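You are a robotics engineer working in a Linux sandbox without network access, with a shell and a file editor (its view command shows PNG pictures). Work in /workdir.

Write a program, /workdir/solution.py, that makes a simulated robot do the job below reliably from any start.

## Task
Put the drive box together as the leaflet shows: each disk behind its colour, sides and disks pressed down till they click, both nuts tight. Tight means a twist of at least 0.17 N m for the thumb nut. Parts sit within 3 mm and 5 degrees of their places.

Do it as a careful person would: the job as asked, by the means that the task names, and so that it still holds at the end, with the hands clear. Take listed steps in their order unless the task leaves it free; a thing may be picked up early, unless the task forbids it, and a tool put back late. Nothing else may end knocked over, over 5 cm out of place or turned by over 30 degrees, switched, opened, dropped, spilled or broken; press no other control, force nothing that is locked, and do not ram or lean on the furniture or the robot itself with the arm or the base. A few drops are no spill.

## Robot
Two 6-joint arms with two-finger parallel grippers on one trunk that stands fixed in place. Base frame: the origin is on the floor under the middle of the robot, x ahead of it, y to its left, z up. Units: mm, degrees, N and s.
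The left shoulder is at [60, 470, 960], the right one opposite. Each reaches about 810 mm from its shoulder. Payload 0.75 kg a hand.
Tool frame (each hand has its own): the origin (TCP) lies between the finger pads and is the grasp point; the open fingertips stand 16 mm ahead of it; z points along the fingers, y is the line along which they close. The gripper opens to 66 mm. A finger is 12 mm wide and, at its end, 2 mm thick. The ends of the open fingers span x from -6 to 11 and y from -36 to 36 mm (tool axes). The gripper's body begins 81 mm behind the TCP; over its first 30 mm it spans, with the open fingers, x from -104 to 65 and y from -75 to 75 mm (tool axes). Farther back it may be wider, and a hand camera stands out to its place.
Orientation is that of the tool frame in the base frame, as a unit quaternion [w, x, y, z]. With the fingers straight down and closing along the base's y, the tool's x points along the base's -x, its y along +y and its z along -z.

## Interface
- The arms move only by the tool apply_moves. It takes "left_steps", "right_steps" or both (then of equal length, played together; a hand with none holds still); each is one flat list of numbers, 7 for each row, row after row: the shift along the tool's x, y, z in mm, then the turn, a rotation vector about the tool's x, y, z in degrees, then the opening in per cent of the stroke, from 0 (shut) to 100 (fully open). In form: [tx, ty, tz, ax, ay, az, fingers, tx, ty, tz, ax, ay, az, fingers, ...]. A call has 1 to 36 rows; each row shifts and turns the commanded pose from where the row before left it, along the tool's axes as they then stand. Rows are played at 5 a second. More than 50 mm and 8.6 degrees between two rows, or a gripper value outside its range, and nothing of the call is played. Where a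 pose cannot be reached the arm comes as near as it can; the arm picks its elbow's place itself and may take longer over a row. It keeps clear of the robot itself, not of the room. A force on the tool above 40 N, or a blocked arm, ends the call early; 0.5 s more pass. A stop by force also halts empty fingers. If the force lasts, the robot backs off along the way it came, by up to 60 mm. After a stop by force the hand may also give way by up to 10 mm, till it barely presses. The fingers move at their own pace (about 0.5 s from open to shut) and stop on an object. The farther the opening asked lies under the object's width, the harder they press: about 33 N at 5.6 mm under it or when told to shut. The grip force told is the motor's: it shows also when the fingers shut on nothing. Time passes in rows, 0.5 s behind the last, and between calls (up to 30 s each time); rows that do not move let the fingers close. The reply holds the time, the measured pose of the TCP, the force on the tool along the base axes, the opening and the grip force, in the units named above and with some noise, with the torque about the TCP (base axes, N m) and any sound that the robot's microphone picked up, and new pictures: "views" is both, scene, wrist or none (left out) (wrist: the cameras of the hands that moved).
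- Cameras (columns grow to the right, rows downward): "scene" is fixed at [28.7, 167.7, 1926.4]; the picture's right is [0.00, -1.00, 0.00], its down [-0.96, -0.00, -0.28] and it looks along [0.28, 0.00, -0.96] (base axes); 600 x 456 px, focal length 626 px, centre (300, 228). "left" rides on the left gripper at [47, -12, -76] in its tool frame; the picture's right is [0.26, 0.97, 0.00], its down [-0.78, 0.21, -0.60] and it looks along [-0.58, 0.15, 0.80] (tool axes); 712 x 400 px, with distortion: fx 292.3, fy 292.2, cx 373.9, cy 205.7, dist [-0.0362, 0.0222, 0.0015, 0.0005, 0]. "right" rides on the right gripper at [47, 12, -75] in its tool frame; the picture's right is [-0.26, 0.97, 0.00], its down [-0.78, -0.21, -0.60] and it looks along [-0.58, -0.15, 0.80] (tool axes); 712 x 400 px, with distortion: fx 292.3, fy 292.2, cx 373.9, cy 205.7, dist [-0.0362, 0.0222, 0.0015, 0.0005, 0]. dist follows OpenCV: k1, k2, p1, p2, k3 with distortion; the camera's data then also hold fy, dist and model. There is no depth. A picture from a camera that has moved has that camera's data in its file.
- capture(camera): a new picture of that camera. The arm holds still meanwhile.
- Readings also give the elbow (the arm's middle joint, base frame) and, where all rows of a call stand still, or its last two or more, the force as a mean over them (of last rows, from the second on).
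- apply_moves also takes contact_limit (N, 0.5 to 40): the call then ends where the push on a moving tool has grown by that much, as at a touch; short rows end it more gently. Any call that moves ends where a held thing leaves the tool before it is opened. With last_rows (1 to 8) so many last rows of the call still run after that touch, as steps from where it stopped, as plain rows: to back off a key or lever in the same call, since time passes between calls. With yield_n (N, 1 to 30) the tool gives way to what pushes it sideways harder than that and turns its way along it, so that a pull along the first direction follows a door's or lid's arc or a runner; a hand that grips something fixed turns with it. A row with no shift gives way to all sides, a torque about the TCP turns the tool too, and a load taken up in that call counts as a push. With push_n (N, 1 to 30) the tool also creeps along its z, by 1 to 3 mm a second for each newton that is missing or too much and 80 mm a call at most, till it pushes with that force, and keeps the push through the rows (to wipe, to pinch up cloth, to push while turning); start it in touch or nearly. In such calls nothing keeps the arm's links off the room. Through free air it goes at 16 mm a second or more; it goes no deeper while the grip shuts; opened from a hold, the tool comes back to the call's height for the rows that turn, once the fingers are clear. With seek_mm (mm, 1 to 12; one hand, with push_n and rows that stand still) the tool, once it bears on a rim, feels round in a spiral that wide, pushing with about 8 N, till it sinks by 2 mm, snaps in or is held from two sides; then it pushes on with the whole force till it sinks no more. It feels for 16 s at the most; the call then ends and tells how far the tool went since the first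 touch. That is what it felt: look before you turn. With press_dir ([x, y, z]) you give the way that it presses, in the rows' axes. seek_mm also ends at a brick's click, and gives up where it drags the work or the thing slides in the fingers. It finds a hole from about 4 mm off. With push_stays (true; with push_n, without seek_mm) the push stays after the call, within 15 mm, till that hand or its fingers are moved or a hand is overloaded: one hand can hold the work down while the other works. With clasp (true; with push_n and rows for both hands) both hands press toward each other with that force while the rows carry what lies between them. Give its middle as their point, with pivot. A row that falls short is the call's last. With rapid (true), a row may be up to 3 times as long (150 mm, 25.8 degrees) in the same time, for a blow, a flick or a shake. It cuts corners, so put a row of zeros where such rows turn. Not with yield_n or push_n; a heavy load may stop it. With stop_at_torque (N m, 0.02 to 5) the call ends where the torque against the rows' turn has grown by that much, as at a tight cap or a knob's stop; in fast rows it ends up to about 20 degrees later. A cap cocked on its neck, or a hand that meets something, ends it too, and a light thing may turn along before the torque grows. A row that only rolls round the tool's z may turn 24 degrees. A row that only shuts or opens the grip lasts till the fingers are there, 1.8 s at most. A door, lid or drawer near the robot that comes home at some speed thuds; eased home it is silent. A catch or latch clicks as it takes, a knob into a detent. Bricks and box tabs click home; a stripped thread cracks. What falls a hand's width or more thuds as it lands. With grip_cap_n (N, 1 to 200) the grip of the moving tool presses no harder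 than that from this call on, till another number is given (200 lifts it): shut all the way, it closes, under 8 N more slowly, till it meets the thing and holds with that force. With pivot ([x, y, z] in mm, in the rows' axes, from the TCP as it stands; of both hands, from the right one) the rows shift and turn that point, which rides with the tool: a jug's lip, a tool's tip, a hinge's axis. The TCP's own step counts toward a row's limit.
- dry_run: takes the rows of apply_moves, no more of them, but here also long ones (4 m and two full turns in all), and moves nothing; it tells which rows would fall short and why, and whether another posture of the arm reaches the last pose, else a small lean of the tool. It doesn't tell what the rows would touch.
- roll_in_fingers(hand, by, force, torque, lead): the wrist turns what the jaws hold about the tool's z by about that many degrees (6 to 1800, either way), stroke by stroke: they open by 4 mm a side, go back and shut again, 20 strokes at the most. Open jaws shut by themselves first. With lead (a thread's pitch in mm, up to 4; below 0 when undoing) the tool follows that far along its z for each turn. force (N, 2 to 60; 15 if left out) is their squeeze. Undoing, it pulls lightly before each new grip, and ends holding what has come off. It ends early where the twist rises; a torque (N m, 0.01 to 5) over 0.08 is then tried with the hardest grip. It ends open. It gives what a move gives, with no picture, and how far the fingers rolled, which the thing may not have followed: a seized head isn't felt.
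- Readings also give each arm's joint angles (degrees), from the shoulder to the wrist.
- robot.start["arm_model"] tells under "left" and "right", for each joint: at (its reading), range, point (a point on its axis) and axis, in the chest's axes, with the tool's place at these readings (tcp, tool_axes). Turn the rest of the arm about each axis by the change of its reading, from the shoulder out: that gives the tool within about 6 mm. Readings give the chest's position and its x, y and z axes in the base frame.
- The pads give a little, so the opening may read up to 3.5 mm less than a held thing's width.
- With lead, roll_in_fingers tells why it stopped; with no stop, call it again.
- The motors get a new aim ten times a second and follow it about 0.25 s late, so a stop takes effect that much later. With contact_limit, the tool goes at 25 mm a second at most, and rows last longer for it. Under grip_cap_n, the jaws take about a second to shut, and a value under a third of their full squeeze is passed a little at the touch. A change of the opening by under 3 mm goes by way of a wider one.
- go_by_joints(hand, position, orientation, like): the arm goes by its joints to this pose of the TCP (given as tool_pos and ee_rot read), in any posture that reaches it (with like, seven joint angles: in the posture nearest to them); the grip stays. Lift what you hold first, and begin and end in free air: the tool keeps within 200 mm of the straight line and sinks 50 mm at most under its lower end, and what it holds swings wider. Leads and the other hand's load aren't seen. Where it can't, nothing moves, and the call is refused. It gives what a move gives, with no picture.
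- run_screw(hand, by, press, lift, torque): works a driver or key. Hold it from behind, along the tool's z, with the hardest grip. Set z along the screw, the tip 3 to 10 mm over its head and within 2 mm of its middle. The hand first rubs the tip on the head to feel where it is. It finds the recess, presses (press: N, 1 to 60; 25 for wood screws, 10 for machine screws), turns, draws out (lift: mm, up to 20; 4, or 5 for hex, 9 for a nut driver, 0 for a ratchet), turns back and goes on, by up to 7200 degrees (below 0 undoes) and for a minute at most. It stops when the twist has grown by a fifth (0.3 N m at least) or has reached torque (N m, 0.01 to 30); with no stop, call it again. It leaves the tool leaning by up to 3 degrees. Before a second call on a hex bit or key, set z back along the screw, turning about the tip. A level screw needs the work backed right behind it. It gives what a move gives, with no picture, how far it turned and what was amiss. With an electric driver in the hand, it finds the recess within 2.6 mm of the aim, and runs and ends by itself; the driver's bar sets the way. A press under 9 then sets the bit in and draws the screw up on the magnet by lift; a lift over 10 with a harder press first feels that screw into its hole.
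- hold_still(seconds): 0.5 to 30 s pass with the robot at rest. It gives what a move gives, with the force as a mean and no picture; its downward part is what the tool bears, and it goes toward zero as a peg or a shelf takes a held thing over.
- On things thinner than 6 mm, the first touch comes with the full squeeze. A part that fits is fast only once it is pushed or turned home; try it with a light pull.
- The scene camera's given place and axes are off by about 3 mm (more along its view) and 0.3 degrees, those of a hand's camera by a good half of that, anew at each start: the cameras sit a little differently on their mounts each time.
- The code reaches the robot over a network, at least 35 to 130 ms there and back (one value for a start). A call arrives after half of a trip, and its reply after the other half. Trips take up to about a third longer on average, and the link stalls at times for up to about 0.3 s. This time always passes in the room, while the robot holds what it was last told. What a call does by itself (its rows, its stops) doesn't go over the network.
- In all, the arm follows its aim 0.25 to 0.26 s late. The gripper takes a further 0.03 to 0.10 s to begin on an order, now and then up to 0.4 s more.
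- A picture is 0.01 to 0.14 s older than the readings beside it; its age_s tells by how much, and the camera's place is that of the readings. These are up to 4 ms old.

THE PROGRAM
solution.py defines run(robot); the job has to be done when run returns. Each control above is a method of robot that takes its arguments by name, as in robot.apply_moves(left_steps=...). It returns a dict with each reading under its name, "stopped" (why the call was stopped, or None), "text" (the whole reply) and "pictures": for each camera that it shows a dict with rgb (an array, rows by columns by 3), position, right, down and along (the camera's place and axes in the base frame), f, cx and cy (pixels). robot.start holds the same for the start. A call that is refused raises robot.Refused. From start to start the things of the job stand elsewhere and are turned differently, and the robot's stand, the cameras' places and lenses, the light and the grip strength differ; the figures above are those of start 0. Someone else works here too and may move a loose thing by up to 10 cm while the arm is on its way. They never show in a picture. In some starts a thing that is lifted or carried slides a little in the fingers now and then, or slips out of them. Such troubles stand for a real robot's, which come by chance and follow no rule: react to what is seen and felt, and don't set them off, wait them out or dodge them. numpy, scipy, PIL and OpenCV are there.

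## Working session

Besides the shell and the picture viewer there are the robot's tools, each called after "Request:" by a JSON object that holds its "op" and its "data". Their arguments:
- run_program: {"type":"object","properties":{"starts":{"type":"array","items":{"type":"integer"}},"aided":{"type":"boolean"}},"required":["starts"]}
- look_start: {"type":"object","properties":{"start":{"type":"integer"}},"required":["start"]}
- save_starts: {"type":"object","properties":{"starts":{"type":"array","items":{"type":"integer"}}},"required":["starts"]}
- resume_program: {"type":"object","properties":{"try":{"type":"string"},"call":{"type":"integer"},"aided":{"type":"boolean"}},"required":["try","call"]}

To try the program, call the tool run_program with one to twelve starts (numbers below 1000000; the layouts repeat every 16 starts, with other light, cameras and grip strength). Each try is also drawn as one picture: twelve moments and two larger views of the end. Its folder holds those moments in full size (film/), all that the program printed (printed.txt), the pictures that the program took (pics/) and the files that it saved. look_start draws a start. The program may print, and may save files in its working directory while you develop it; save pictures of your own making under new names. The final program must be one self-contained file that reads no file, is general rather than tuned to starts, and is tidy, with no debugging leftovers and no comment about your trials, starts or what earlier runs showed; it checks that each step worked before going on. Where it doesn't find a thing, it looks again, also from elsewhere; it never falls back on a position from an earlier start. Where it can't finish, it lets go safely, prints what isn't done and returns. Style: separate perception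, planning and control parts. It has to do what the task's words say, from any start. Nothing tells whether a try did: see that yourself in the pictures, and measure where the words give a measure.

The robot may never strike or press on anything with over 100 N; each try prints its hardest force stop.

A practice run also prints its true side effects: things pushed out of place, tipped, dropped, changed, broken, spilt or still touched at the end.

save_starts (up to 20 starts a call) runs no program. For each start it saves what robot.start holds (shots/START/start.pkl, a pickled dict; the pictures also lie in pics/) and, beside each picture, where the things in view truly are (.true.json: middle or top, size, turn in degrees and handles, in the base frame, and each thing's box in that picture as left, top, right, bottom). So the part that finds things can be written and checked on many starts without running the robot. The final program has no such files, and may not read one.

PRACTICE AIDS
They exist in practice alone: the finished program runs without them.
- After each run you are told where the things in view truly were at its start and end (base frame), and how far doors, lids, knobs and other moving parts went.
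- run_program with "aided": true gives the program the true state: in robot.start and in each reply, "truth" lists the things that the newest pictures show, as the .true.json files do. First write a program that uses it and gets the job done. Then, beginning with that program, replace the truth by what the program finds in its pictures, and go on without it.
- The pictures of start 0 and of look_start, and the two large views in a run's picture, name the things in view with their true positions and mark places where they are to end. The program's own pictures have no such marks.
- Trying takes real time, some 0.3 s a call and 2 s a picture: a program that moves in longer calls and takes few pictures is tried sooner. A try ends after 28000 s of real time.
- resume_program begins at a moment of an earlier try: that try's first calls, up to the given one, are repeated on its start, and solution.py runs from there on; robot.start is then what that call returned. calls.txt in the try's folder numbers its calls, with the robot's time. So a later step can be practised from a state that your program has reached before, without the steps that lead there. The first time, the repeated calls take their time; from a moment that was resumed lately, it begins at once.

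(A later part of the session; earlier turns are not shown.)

```bash
cd /workdir; for s in 562 571; do d=runs/036_start$s; n=$(grep -n "TAKE filter" $d/trace.txt | head -1| cut -d: -f1); tail -n +$n $d/trace.txt | head -14 | grep -v see | cut -c1-150; done; grep -E "LOCATE" runs/036_start573/trace.txt runs/036_start569/trace.txt | cut -c1-150 | sed -n '1,2p;$p'; grep -m1 "CHECKPOINT LOCATE" runs/036_start569/trace.txt
```

```text
[450] TAKE filter right Grip 40 40 6.3
[451]  mv r tip [-92.4 -231.4 121.0] w 65.9 F [0 1 2] Mz -0.1 tw -0.1 g 0.2
[453] measure filter r 453 0.86 190 step [0.2 0.4 0.1 0.5 0.4 0.2] off [-39.8 -303.7 -21.8 3.6 0.2 0.1] ([-0.4 -0.1 -0.1] 4)
[454]  mv r tip [-77.5 -232.3 103.9] w 19.8 F [-2 -3 2] Mz -0.18 tw -0.04 g 0.0
[455]  mv r tip [-60.7 -232.2 83.1] w 19.8 F [-3 -5 1] Mz -0.16 tw -0.1 g 0.1
[456]  mv r tip [-60.6 -229.8 83.1] w 19.8 F [1 4 -1] Mz -0.11 tw -0.04 g 0.1
[457]  mv r tip [-60.0 -230.5 83.3] w 19.8 F [1 2 -3] Mz 0.04 tw 0.08 g 0.2
[458]  mv r tip [-59.7 -230.8 83.5] w 5.0 F [2 1 0] Mz 0.15 tw 0.06 g 22.6
[459] STOPPED stopped in row 9 (right hand): the force on the tool passed its limit at 40 N (the readings are from after the stop); the commanded pose
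[459]  mv r [-53.9 -308.1 -20.1 1.8 3.2 -0.8] w 5.3 F [1 1 -1] Mz -0.16 tw -0.21 g 23.1
[459] TROUBLE filter try 1: the right arm was stopped: stopped in row 9 (right hand): the force on the tool passed its limit at 40 N (the readings are
[460]  mv l tip [-15.5 -52.3 144.1] w 65.9 F [0 0 1] Mz 0.02 tw 0.02 g 0.2
[461]  mv l tip [-14.3 -52.5 188.9] w 65.9 F [-10 11 -4] Mz -0.06 tw -0.04 g 0.2
[452] TAKE filter right Grip 40 40 6.3
[453]  mv r tip [-92.1 -234.7 121.5] w 66.1 F [1 1 2] Mz 0.01 tw -0.07 g 0.2
[455] measure filter r 455 0.86 188 step [-0.6 -0.7 0.1 -1.1 0.5 -0.2] off [-40.8 -303.4 -21.9 3.7 0.8 -0.1] ([0.2 -0.3 -0.0] 4)
[456]  mv r tip [-78.0 -234.1 104.8] w 20.2 F [-2 -5 2] Mz -0.2 tw -0.09 g 0.0
[457]  mv r tip [-60.7 -232.9 83.2] w 20.2 F [-2 -4 3] Mz -0.22 tw -0.12 g 0.1
[458]  mv r tip [-59.8 -231.7 83.9] w 20.2 F [1 2 -1] Mz -0.2 tw -0.12 g 0.0
[459]  mv r tip [-59.7 -231.5 83.8] w 5.0 F [-1 2 -1] Mz -0.11 tw 0.05 g 24.8
[460] STOPPED stopped in row 8 (right hand): the force on the tool passed its limit at 40 N (the readings are from after the stop); the commanded pose
[460]  mv r [-51.4 -309.3 -20.0 2.5 3.3 -1.6] w 5.3 F [2 3 -2] Mz -0.14 tw -0.16 g 24.7
[460] TROUBLE filter try 1: the right arm was stopped: stopped in row 8 (right hand): the force on the tool passed its limit at 40 N (the readings are
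[461]  mv l tip [0.9 -48.8 168.2] w 66.1 F [4 -5 2] Mz -0.02 tw -0.02 g 0.1
[462]  mv r [-50.9 -308.3 -19.4 2.4 3.1 -1.3] w 5.0 F [0 3 1] Mz -0.08 tw -0.16 g 25.0
[463]  mv r [-53.2 -311.7 26.5 1.4 3.6 -0.6] w 5.0 F [0 1 -4] Mz 0.21 tw 0.13 g 25.0
runs/036_start573/trace.txt:[188] CHECKPOINT LOCATE red disk [[160 162 164] [167 169 171] [175 177 179] [184 186 188]] 321.7 [466.66 222.53 752.06  -0
runs/036_start573/trace.txt:[188] LOCATED [(1.19 [82.0 -224.0 66.0] 25) (0.33 [-33.0 -204.0 64.0] 70) (-0.1 [141.0 -404.0 -26.0] 10)]
runs/036_start569/trace.txt:[533] LOCATED [(0.91 [57.0 -351.0 2.0] 101) (0.4 [120.0 -467.0 30.0] 96) (0.38 [166.0 -425.0 54.0] 152)]
[281] CHECKPOINT LOCATE green disk [[252 254 256] [259 261 263] [267 269 271] [277 279 281]] 469.7 [465.83 174.54 751.85  -0.15]
```

```bash
cd /workdir; ls; wc -l src/*; cat dev/mk.sh; grep -n "DBG" src/*; diff -r src dev/src_v6 && echo same
```

```text
__pycache__
dev
pics
runs
shots
solution.py
src
start0
t1.py
t10.py
t11.py
t12.py
t13.py
t14.py
t15.py
t16.py
t17.py
t18.py
t19.py
t2.py
t20.py
t21.py
t22.py
t23.py
t24.py
t25.py
t26.py
t27.py
t28.py
t29.py
t3.py
t4.py
t5.py
t6.py
t7.py
t8.py
t9.py
   156 src/a_geometry.py
   277 src/b_kit.py
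   246 src/c_vision.py
   480 src/d_world.py
   487 src/e_plan.py
   173 src/f_arm.py
   534 src/g_skills.py
    61 src/h_job.py
  2414 total
cd /workdir; cat src/[a-z]_*.py dev/rec.py dev/$1.py > solution.py; python3 -m py_compile solution.py
src/d_world.py:449:        self.points = points #DBG
src/d_world.py:460:        self.rated = [(*r, 0) for r in ratings] #DBG
same
```

```bash
cd /workdir; cat src/a_geometry.py src/b_kit.py
```

```text
import contextlib
import itertools

import cv2
import numpy as np
from scipy.spatial import ConvexHull, KDTree
from scipy.spatial.transform import Rotation


# =====================================================================================================
# Geometry: poses are 4 x 4 matrices, lengths are in mm and angles in degrees
# =====================================================================================================

def rot(x=0.0, y=0.0, z=0.0):
    """Rotation matrix of a rotation vector."""
    return cv2.Rodrigues(np.radians([float(x), float(y), float(z)]))[0]


def rotvec(matrix):
    return np.degrees(Rotation.from_matrix(matrix[:3, :3]).as_rotvec())


def pose(place=(0, 0, 0), axes=None):
    out = np.eye(4)
    out[:3, 3] = place
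    if axes is not None:
        out[:3, :3] = axes
    return out


def shift(x=0.0, y=0.0, z=0.0):
    return pose((x, y, z))


def turn(x=0.0, y=0.0, z=0.0):
    return pose(axes=rot(x, y, z))


def inv(frame):
    return pose(-frame[:3, :3].T @ frame[:3, 3], frame[:3, :3].T)


def apply(frame, points):
    return np.asarray(points, float) @ frame[:3, :3].T + frame[:3, 3]


def from_step(step):
    """Pose of a step: three shifts and a rotation vector."""
    return pose(step[:3], rot(*step[3:6]))


def to_step(frame):
    return np.r_[frame[:3, 3], rotvec(frame)]


def between(start, end, share):
    return start @ from_step(share * to_step(inv(start) @ end))


def gap(start, end):
    """Distance and angle between two poses."""
    step = to_step(inv(start) @ end)
    return np.linalg.norm(step[:3]), np.linalg.norm(step[3:])


def step_map(frame):
    """Matrix that turns a small step of `frame` (in its own axes) into the same step of its parent."""
    axes, (x, y, z) = frame[:3, :3], frame[:3, 3]
    lever = np.radians([[0, -z, y], [z, 0, -x], [-y, x, 0]])
    return np.block([[axes, lever @ axes], [np.zeros((3, 3)), axes]])


def spread(mm, degrees):
    """Covariance of a pose from its standard deviations."""
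    return np.diag(np.r_[np.broadcast_to(mm, 3), np.broadcast_to(degrees, 3)].astype(float) ** 2)


def heading(frame):
    return np.degrees(np.arctan2(frame[1, 0], frame[0, 0]))


def tilt(frame):
    """The angle between a frame's z axis and the vertical."""
    return np.degrees(np.arccos(np.clip(frame[2, 2], -1, 1)))


def wrap(angle, period=360.0):
    return (angle + period / 2) % period - period / 2


class Solid:
    """A convex solid with its face planes and the edges that a camera can see."""

    def __init__(self, corners, paint, traced=True):
        self.corners = np.asarray(corners, float)
        self.paint = paint
        hull = ConvexHull(self.corners)
        _, first = np.unique(hull.equations.round(4) + 0.0, axis=0, return_index=True)
        self.planes = hull.equations[first]
        self.edges = []
        on_face = np.abs(self.corners @ self.planes[:, :3].T + self.planes[:, 3]) < 1e-4
        for a, b in itertools.combinations(range(len(self.corners)) if traced else (), 2):
            faces = np.flatnonzero(on_face[a] & on_face[b])
            if len(faces) >= 2:
                self.edges.append((self.corners[a], self.corners[b], *self.planes[faces[[0, -1]], :3]))


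def block(xs, ys, zs, paint, traced=True):
    """A box; a single number stands for a half width about zero."""
    spans = [(-span, span) if np.isscalar(span) else span for span in (xs, ys, zs)]
    return Solid(list(itertools.product(*spans)), paint, traced)


def prism(outline, half_y, paint):
    return Solid([(x, y, z) for y in (-half_y, half_y) for x, z in outline], paint)


def around(middle, half):
    return middle - half, middle + half


def drum(x, y, radius, zs, paint, sides=12, traced=True):
    angles = np.arange(sides) * 2 * np.pi / sides
    return Solid([(x + radius * np.cos(a), y + radius * np.sin(a), z) for z in zs for a in angles], paint, traced)


class Shape:
    """A rigid thing made of solids, with points strewn along its edges."""
    PITCH = 1.5

    def __init__(self, solids):
        self.solids = solids
        self.corners = np.vstack([solid.corners for solid in solids])
        edges = np.array([edge for solid in solids for edge in solid.edges]).reshape(-1, 4, 3)
        runs = edges[:, 1] - edges[:, 0]
        lengths = np.linalg.norm(runs, axis=1)
        counts = np.ceil(lengths / self.PITCH).astype(int)
        self.edge = edge = np.repeat(np.arange(len(edges)), counts)
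        share = (np.arange(len(edge)) - (np.cumsum(counts) - counts)[edge] + 0.5) / counts[edge]
        self.points = edges[edge, 0] + runs[edge] * share[:, None]
        self.tree = KDTree(self.points)
        self.runs = runs[edge] / counts[edge, None]
        self.faces = edges[edge, 2:]
        self.rounded = np.einsum('ij,ij->i', self.faces[:, 0], self.faces[:, 1]) > 0.8
        self.sparse = np.vstack([self.corners, self.points[np.unique(self.points // 6, axis=0, return_index=True)[1]]])
        self.low, self.high = self.corners.min(0), self.corners.max(0)
        self.middle = (self.low + self.high) / 2
        self.flips = [pose(self.middle) @ turn(*180 * axis) @ pose(-self.middle) for axis in np.eye(4, 3, -1)]

    def distances(self, points):
        """How far each of these points is from the shape; below zero inside it."""
        return np.min([(points @ solid.planes[:, :3].T + solid.planes[:, 3]).max(1) for solid in self.solids], axis=0)

    def distance(self, points):
        """How near the nearest of these points comes to the shape, up to 60 mm."""
        return self.distances(points[((points > self.low - 60) & (points < self.high + 60)).all(1)]).min(initial=60)


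# =====================================================================================================
# The kit. The board frame has its origin on the job board, under the middle of the box's base
# =====================================================================================================

PAINT = {  # colours of faces that look up, and of the others
    'table': ((200, 200, 190), (200, 200, 190)), 'board': ((70, 110, 155), (90, 70, 50)),
    'base': ((90, 92, 98), (30, 40, 52)), 'black': ((22, 22, 24), (12, 12, 13)),
    'steel': ((200, 200, 200), (80, 100, 115)), 'holder': ((170, 170, 165), (100, 102, 102)),
    'circuit': ((55, 105, 65), (25, 55, 35)), 'cream': ((225, 220, 185), (110, 110, 85)),
    'grey': ((130, 135, 145), (72, 78, 88)), 'white': ((220, 220, 215), (130, 130, 125)),
    'aluminium': ((170, 175, 178), (120, 130, 138)), 'red': ((200, 70, 70), (130, 30, 30)),
    'yellow': ((240, 210, 60), (170, 140, 20)), 'green': ((70, 165, 85), (30, 105, 45)),
    'blue': ((65, 110, 210), (25, 60, 135)), 'purple': ((140, 100, 190), (60, 35, 100)),
    'teal': ((70, 180, 175), (20, 110, 110)), 'fan': ((55, 55, 58), (22, 22, 23)),
    'mesh': ((45, 45, 45), (40, 40, 42)), 'lid': ((80, 82, 88), (35, 37, 40)),
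    'handle': ((35, 35, 37), (18, 18, 19)), 'nut': ((190, 190, 188), np.full(3, np.nan)),
    'finger': ((20, 20, 20), (20, 20, 20)), 'shiny': (np.full(3, np.nan), np.full(3, np.nan))}

TABLE_Z = -12.0
USUAL_BOARD_HEIGHT = 752.0
BOARD_XS, BOARD_HALF_Y = (-173.8, 143.8), 339.0
BASE_TOP, RAIL_TOP, RAIL_X = 14.0, 22.0, 37.1
POST_Y, POST_TOP = 100.0, 124.5
PANEL_HEIGHT, DISK_HEIGHT, CARD_HEIGHT, LID_THICKNESS = 110.0, 106.0, 100.0, 3.0
LID_TOP = POST_TOP + LID_THICKNESS
NUT_RADIUS, NUT_COLLAR, NUT_HEIGHT = 12.0, 5.0, 16.0
NUT_LEAN = 34  # its tilt when it rests on its collar and its rim
CARD_RACK = 16
THREAD_PITCH = 0.8
DISK_COLOURS = ('red', 'yellow', 'green', 'blue')
BAYS = (54.0, 28.0, 2.0, -24.0)
DISK_RACKS = (-160.0, -202.0, -244.0, -286.0)
SWATCH_Z = 92.0
RIBS = ((90, 81.5), (74.5, 59.3), (48.7, 33.3), (22.7, 7.3), (-3.3, -18.7), (-29.3, -46.5), (-49.5, -68), (-84, -90))


def trough(x, y, outer, inner, zs, paint):
    """Four walls round a slot; `outer` and `inner` are half widths along x and y."""
    if outer[0] > outer[1]:
        return [wall for s in (-1, 1) for wall in (
            block(around(x, outer[0]), (y + s * inner[1], y + s * outer[1]), zs, paint),
            block((x + s * inner[0], x + s * outer[0]), around(y, inner[1]), zs, paint))]
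    return [wall for s in (-1, 1) for wall in (
        block((x + s * inner[0], x + s * outer[0]), around(y, outer[1]), zs, paint),
        block(around(x, inner[0]), (y + s * inner[1], y + s * outer[1]), zs, paint))]


GROUND = [block(1000, 1500, (-40, TABLE_Z), 'table', traced=False),
          block(BOARD_XS, BOARD_HALF_Y, (TABLE_Z, 0), 'board')]
WORKPLACE = Shape([prism(((-260, TABLE_Z), (160, TABLE_Z), (240, 200), (-260, 200)), 500, 'table')])


def ground_height(place):
    x, y, _ = place[:3, 3]
    return 0 if BOARD_XS[0] < x < BOARD_XS[1] and abs(y) < BOARD_HALF_Y else TABLE_Z


def grounded(shape, place):
    """This pose, raised or lowered till the shape just touches the ground."""
    return shift(z=ground_height(place) - apply(place, shape.corners)[:, 2].min()) @ place


def board_shape():
    racks = [(80, y, 7.85, 21.75) for y in DISK_RACKS]
    racks += [(-40, y, half, CARD_RACK) for y, half in ((-166, 4.1), (-226, 6.1), (-286, 10.6))]
    solids = [wall for x, y, half, height in racks
              for wall in trough(x, y, (38.1, half), (35.6, half - 2.5), (0, height), 'holder')]
    solids += [block(around(-5, 93.6), ys, (0, 31.9), 'holder') for ys in ((146.3, 160), (195.4, 208.9))]
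    solids += [block(around(-120, 22), around(y, 5), (0, 8), 'holder') for y in (-30, 30)]
    solids += [drum(x, y, 2, (0, height), 'steel', 4, traced=False)
               for x, y, height in ((-140, -45, 12), (-100, 45, 12), (-130, -175, 7), (-130, -245, 7))]
    return Shape(GROUND + solids)


def base_shape():
    solids = [block(51.15, 111.4, (0, BASE_TOP), 'base')]
    for s in (-1, 1):
        solids += trough(s * RAIL_X, 0, (4.9, 93.4), (1.8, 91.4), (BASE_TOP, 21.8), 'black')
        solids += [drum(0, s * POST_Y, 4, (BASE_TOP, POST_TOP), 'steel'),
                   drum(0, s * POST_Y, 2.4, (POST_TOP, 136.5), 'steel')]
    return Shape(solids)


def backplane_shape():
    solids = [block(28, 58, (0, 2), 'circuit'), block((-7, 19), (-55, -45), (2, 7.8), 'cream')]
    for y in BAYS:
        solids += trough(-4, y - 8, (22.9, 4), (21.3, 2.2), (2, 8.3), 'black')
    return Shape(solids)


def panel_shape(inward, paint, swatches=()):
    section = ((-1.5, 0), (1.5, 0), (1.5, 106.5), (-0.1, PANEL_HEIGHT - 0.2), (-1.5, PANEL_HEIGHT - 0.2))
    solids = [prism([(inward * x, z) for x, z in section], 90, paint)]
    for left, right in RIBS:
        profile = ((left, 10), (right, 10), (left, 106.5), (right, 106.5), (left - 1.66, 110), (right + 1.66, 110))
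        solids.append(Solid([(inward * x, y, z) for x in (1.4, 5.65) for y, z in profile], paint))
    solids += [block((-1.6, 0), around(y, 8), around(SWATCH_Z, 8), colour) for y, colour in zip(BAYS, swatches)]
    return Shape(solids)


def disk_shape(colour):
    return Shape([block(35, 4.8, (6, 92.1), 'aluminium'), block(35, 4.85, (92.1, DISK_HEIGHT), colour)])


def controller_shape():
    plugs = [block((s * 7.7, s * 24), (-9.1, -1), (87.3, CARD_HEIGHT), 'shiny') for s in (-1, 1)]
    return Shape([block(35, 1, (0, CARD_HEIGHT), 'purple'), *plugs])


def filter_shape():
    return Shape([block(34.85, 3.1, (0, CARD_HEIGHT), 'teal'), block(28, 3.15, (7.5, 92.3), 'mesh')])


def fan_shape():
    return Shape([block(34.85, 7.5, (0, CARD_HEIGHT), 'fan')])


def lid_shape():
    holes = [drum(0, y, 3, (1, LID_THICKNESS + 0.05), 'shiny') for y in (-POST_Y, POST_Y)]
    return Shape([block(41.8, 110, (0, LID_THICKNESS), 'lid'), block(7.5, 39, (LID_THICKNESS, 20.4), 'handle'), *holes])


def nut_shape():
    return Shape([drum(0, 0, NUT_RADIUS, (NUT_COLLAR, NUT_HEIGHT), 'nut', sides=24),
                  drum(0, 0, 4.7, (0, NUT_COLLAR), 'shiny'), drum(0, 0, 2.8, (6, NUT_HEIGHT + 0.05), 'black', sides=16)])


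class Part:
    """A thing of the job. `rack` is its pose at the start (None if it lies about loose), `seat` its pose in the
    box, and `rim` the height over its seat at which it first meets the box."""

    def __init__(self, kind, name, shape, rack, seat=None, rim=0):
        self.kind, self.name, self.shape, self.rack, self.seat, self.rim = kind, name, shape, rack, seat, rim
        self.latches, self.slotted = kind in ('panel', 'disk'), kind in ('disk', 'card')
        self.plain_back = kind in ('backplane', 'panel') or name == 'controller'
        self.pose, self.doubt, self.hand = rack, spread(0.5, 0.5), None
        self.landmark, self.fallen, self.last_seen = rack is not None, False, rack

    def put(self, place, doubt, hand=None):
        """The pose is in the board frame or, while a hand holds the part, in that tool's frame."""
        self.pose, self.doubt, self.hand, self.landmark = place, doubt, hand, False
        if place is not None and not hand:
            self.last_seen = place

    @property
    def in_box(self):
        loose = self.pose is None or self.seat is None or self.hand
        return not loose and gap(self.pose, self.seat)[0] < 25

    @property
    def askew(self):
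        middle = pose(self.shape.middle)
        mm, degrees = gap(self.pose @ middle, self.seat @ middle)
        return mm > 2.5 or degrees > 3

    @property
    def top(self):
        """The point at which it can be pressed down."""
        tops = {'panel': (self.shape.middle[0], 15, PANEL_HEIGHT), 'backplane': (0, 7, 2)}
        return np.array(tops.get(self.kind, (0, 0, self.shape.high[2])))


def kit_list():
    """The parts in the leaflet's order. The disks get their colours and seats once these have been seen."""
    across = turn(z=90)
    return [
        Part('backplane', 'backplane', backplane_shape(), shift(-120, 0, 8.3), shift(0, 8, BASE_TOP), 5),
        Part('panel', 'rear panel', panel_shape(-1, 'grey'), shift(-5, 155.05) @ across, shift(RAIL_X, 0, BASE_TOP), 8),
        Part('panel', 'front panel', panel_shape(1, 'white', ['shiny'] * 4), shift(-5, 199.95) @ across,
             shift(-RAIL_X, 0, BASE_TOP), 8),
        *[Part('disk', 'disk', disk_shape('shiny'), shift(80, rack), disk_seat(bay), 101)
          for rack, bay in zip(DISK_RACKS, BAYS)],
        Part('card', 'controller', controller_shape(), shift(-40, -165.7) @ turn(x=3), shift(0, -48, RAIL_TOP), 102),
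        Part('card', 'filter', filter_shape(), shift(-40, -226), shift(0, 78, RAIL_TOP), 102),
        Part('card', 'fan', fan_shape(), shift(-40, -286), shift(0, -76, RAIL_TOP), 102),
        Part('lid', 'lid', lid_shape(), None, shift(0, 0, POST_TOP), 13),
        *[Part('nut', name, nut_shape(), None, shift(0, y, LID_TOP), 10)
          for name, y in (('left nut', POST_Y), ('right nut', -POST_Y))]]


def disk_seat(bay):
    return shift(0, bay, BASE_TOP + 2.8)


# =====================================================================================================
# The robot: kinematics of an arm and the shape of a hand
# =====================================================================================================

SIDES = ('left', 'right')
OTHER = {'left': 'right', 'right': 'left'}
SHOULDER = {'left': np.array([60, 470, 960.0]), 'right': np.array([60, -470, 960.0])}
JOINT_SIGNS = {'left': np.array([-1, 1, 1, -1, 1, -1]), 'right': np.ones(6)}
CAMERA_MOUNT = {'left': from_step([47.4, -12.2, -76.45, -31.2, -23.97, 72.41]),
                'right': from_step([47.4, 12.2, -76.45, -25.7, -33.33, 100.8])}
UPPER_ARM, FOREARM, HAND_LENGTH = np.array([59.55, 0, 300]), 300.0, 199.7
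FLANGE = rot(y=90)
STROKE = 66.0


def aimed(place, yaw=0.0, pitch=0.0, roll=0.0):
    """Tool pose with the fingers down, then swung ahead by `pitch` and turned left by `yaw`."""
    return pose(place, rot(z=yaw) @ rot(y=180 - pitch) @ rot(z=roll))


def arm_chain(joints):
    """A point on each joint's axis, the axes, and the tool's pose, all as seen from the shoulder."""
    upper = rot(z=joints[0]) @ rot(y=joints[1])
    fore = upper @ rot(y=joints[2] - 90) @ rot(x=joints[3])
    hand = fore @ rot(y=joints[4]) @ rot(x=joints[5]) @ FLANGE
    elbow = upper @ UPPER_ARM
    wrist = elbow + FOREARM * fore[:, 0]
    points = np.array([np.zeros(3), np.zeros(3), elbow, wrist, wrist, wrist])
    axes = np.array([(0, 0, 1), upper[:, 1], upper[:, 1], fore[:, 0], fore[:, 1], hand[:, 2]])
    return points, axes, pose(wrist + HAND_LENGTH * hand[:, 2], hand)


def arm_joints(tool):
    """Joint angles for a tool pose that is given from the shoulder. Beyond its reach the arm is straight."""
    wrist = tool[:3, 3] - HAND_LENGTH * tool[:3, 2]
    far, upper = np.linalg.norm(wrist), np.linalg.norm(UPPER_ARM)
    at_shoulder, at_wrist = np.degrees(np.arccos(np.clip(
        [(upper ** 2 + far ** 2 - FOREARM ** 2) / (2 * upper * far),
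         (FOREARM ** 2 + far ** 2 - upper ** 2) / (2 * FOREARM * far)], -1, 1)))
    waist, rise = np.degrees([np.arctan2(wrist[1], wrist[0]), np.arcsin(wrist[2] / far)])
    shoulder = 90 - rise - at_shoulder - np.degrees(np.arctan2(UPPER_ARM[0], UPPER_ARM[2]))
    elbow = 90 - rise + at_wrist - shoulder
    rest = (rot(z=waist) @ rot(y=shoulder + elbow - 90)).T @ tool[:3, :3] @ FLANGE.T
    hand = np.arctan2(rest[1, 0], -rest[2, 0]), np.arccos(np.clip(rest[0, 0], -1, 1)), np.arctan2(*rest[0, 1:])
    return np.r_[waist, shoulder, elbow, np.degrees(hand)]


def arm_levers(joints, point=(0, 0, 0)):
    """Shift (mm) and turn (degrees) of a point in the tool's frame for a degree of each joint, along the base axes."""
    points, axes, tool = arm_chain(joints)
    return np.vstack([np.radians(np.cross(axes, apply(tool, point) - points)).T, axes.T])


def gravity_torques(joints):
    points, axes, tool = arm_chain(joints)
    centres = np.array([0.65 * points[2], points[2] + 180 * axes[3], apply(tool, (-12, 0, 90 - HAND_LENGTH))])
    weights = np.outer([0.8, 0.7, 0.8], (0, 0, -9.81e-3))
    first_link = (0, 0, 1, 2, 2, 2)
    return np.array([np.cross(centres[k:] - point, weights[k:]).sum(0) @ axis
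                     for point, axis, k in zip(points, axes, first_link)])


def finger_shape(outward):
    """A finger, with the inner face of its tip at y = 0."""
    tip = [(x, y, 16) for x in (-1.5, 8.3) for y in (-0.16, 2.0)]
    waist = [(15.7, 17.5, -20), (15.0, 3.3, -20), (-14.2, 3.35, -20), (-9.0, 17.5, -20)]
    root = [(28.5, 5.5, -48), (28.5, 28, -48), (20.5, 5.5, -62), (20.5, 35, -62), (-28, 6, -56), (-28, 30, -56),
            (-24, 6, -76), (-24, 38, -76)]
    mirror = np.array([1, outward, 1])
    return Shape([Solid(np.array(tip + waist) * mirror, 'finger'),
                  Solid(np.array(waist + root) * mirror, 'finger', traced=False)])


FINGERS = {outward: finger_shape(outward) for outward in (-1, 1)}
HAND = Shape([block((-27, 23), 75, (-103, -77), 'finger'), block((-33, 30), 32, (-222, -100), 'finger'),
              prism(((22, -85), (22, -92), (53, -95), (66, -83), (54, -70), (44, -70)), 26, 'finger'),
              prism(((-30, -114), (-30, -134), (-73, -138), (-113, -119), (-103, -96)), 23, 'finger')])
DECK = Shape([block((0, 170), 350, (740, 870), 'finger')])  # the top of the trunk, in the base frame
FOREARM_SHAPE = Shape([block((0, FOREARM), 32, 28, 'finger')])


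def fingers_at(width):
    """Both fingers as (shape, pose in the tool's frame)."""
    return [(shape, shift(y=outward * width / 2)) for outward, shape in FINGERS.items()]


def arm_bodies(joints, width):
    """Forearm, hand and fingers as (shape, pose from the shoulder)."""
    points, axes, tool = arm_chain(joints)
    forearm = pose(points[2], np.c_[axes[3], axes[4], np.cross(axes[3], axes[4])])
    return [(FOREARM_SHAPE, forearm), (HAND, tool)] + [(shape, tool @ place) for shape, place in fingers_at(width)]
```

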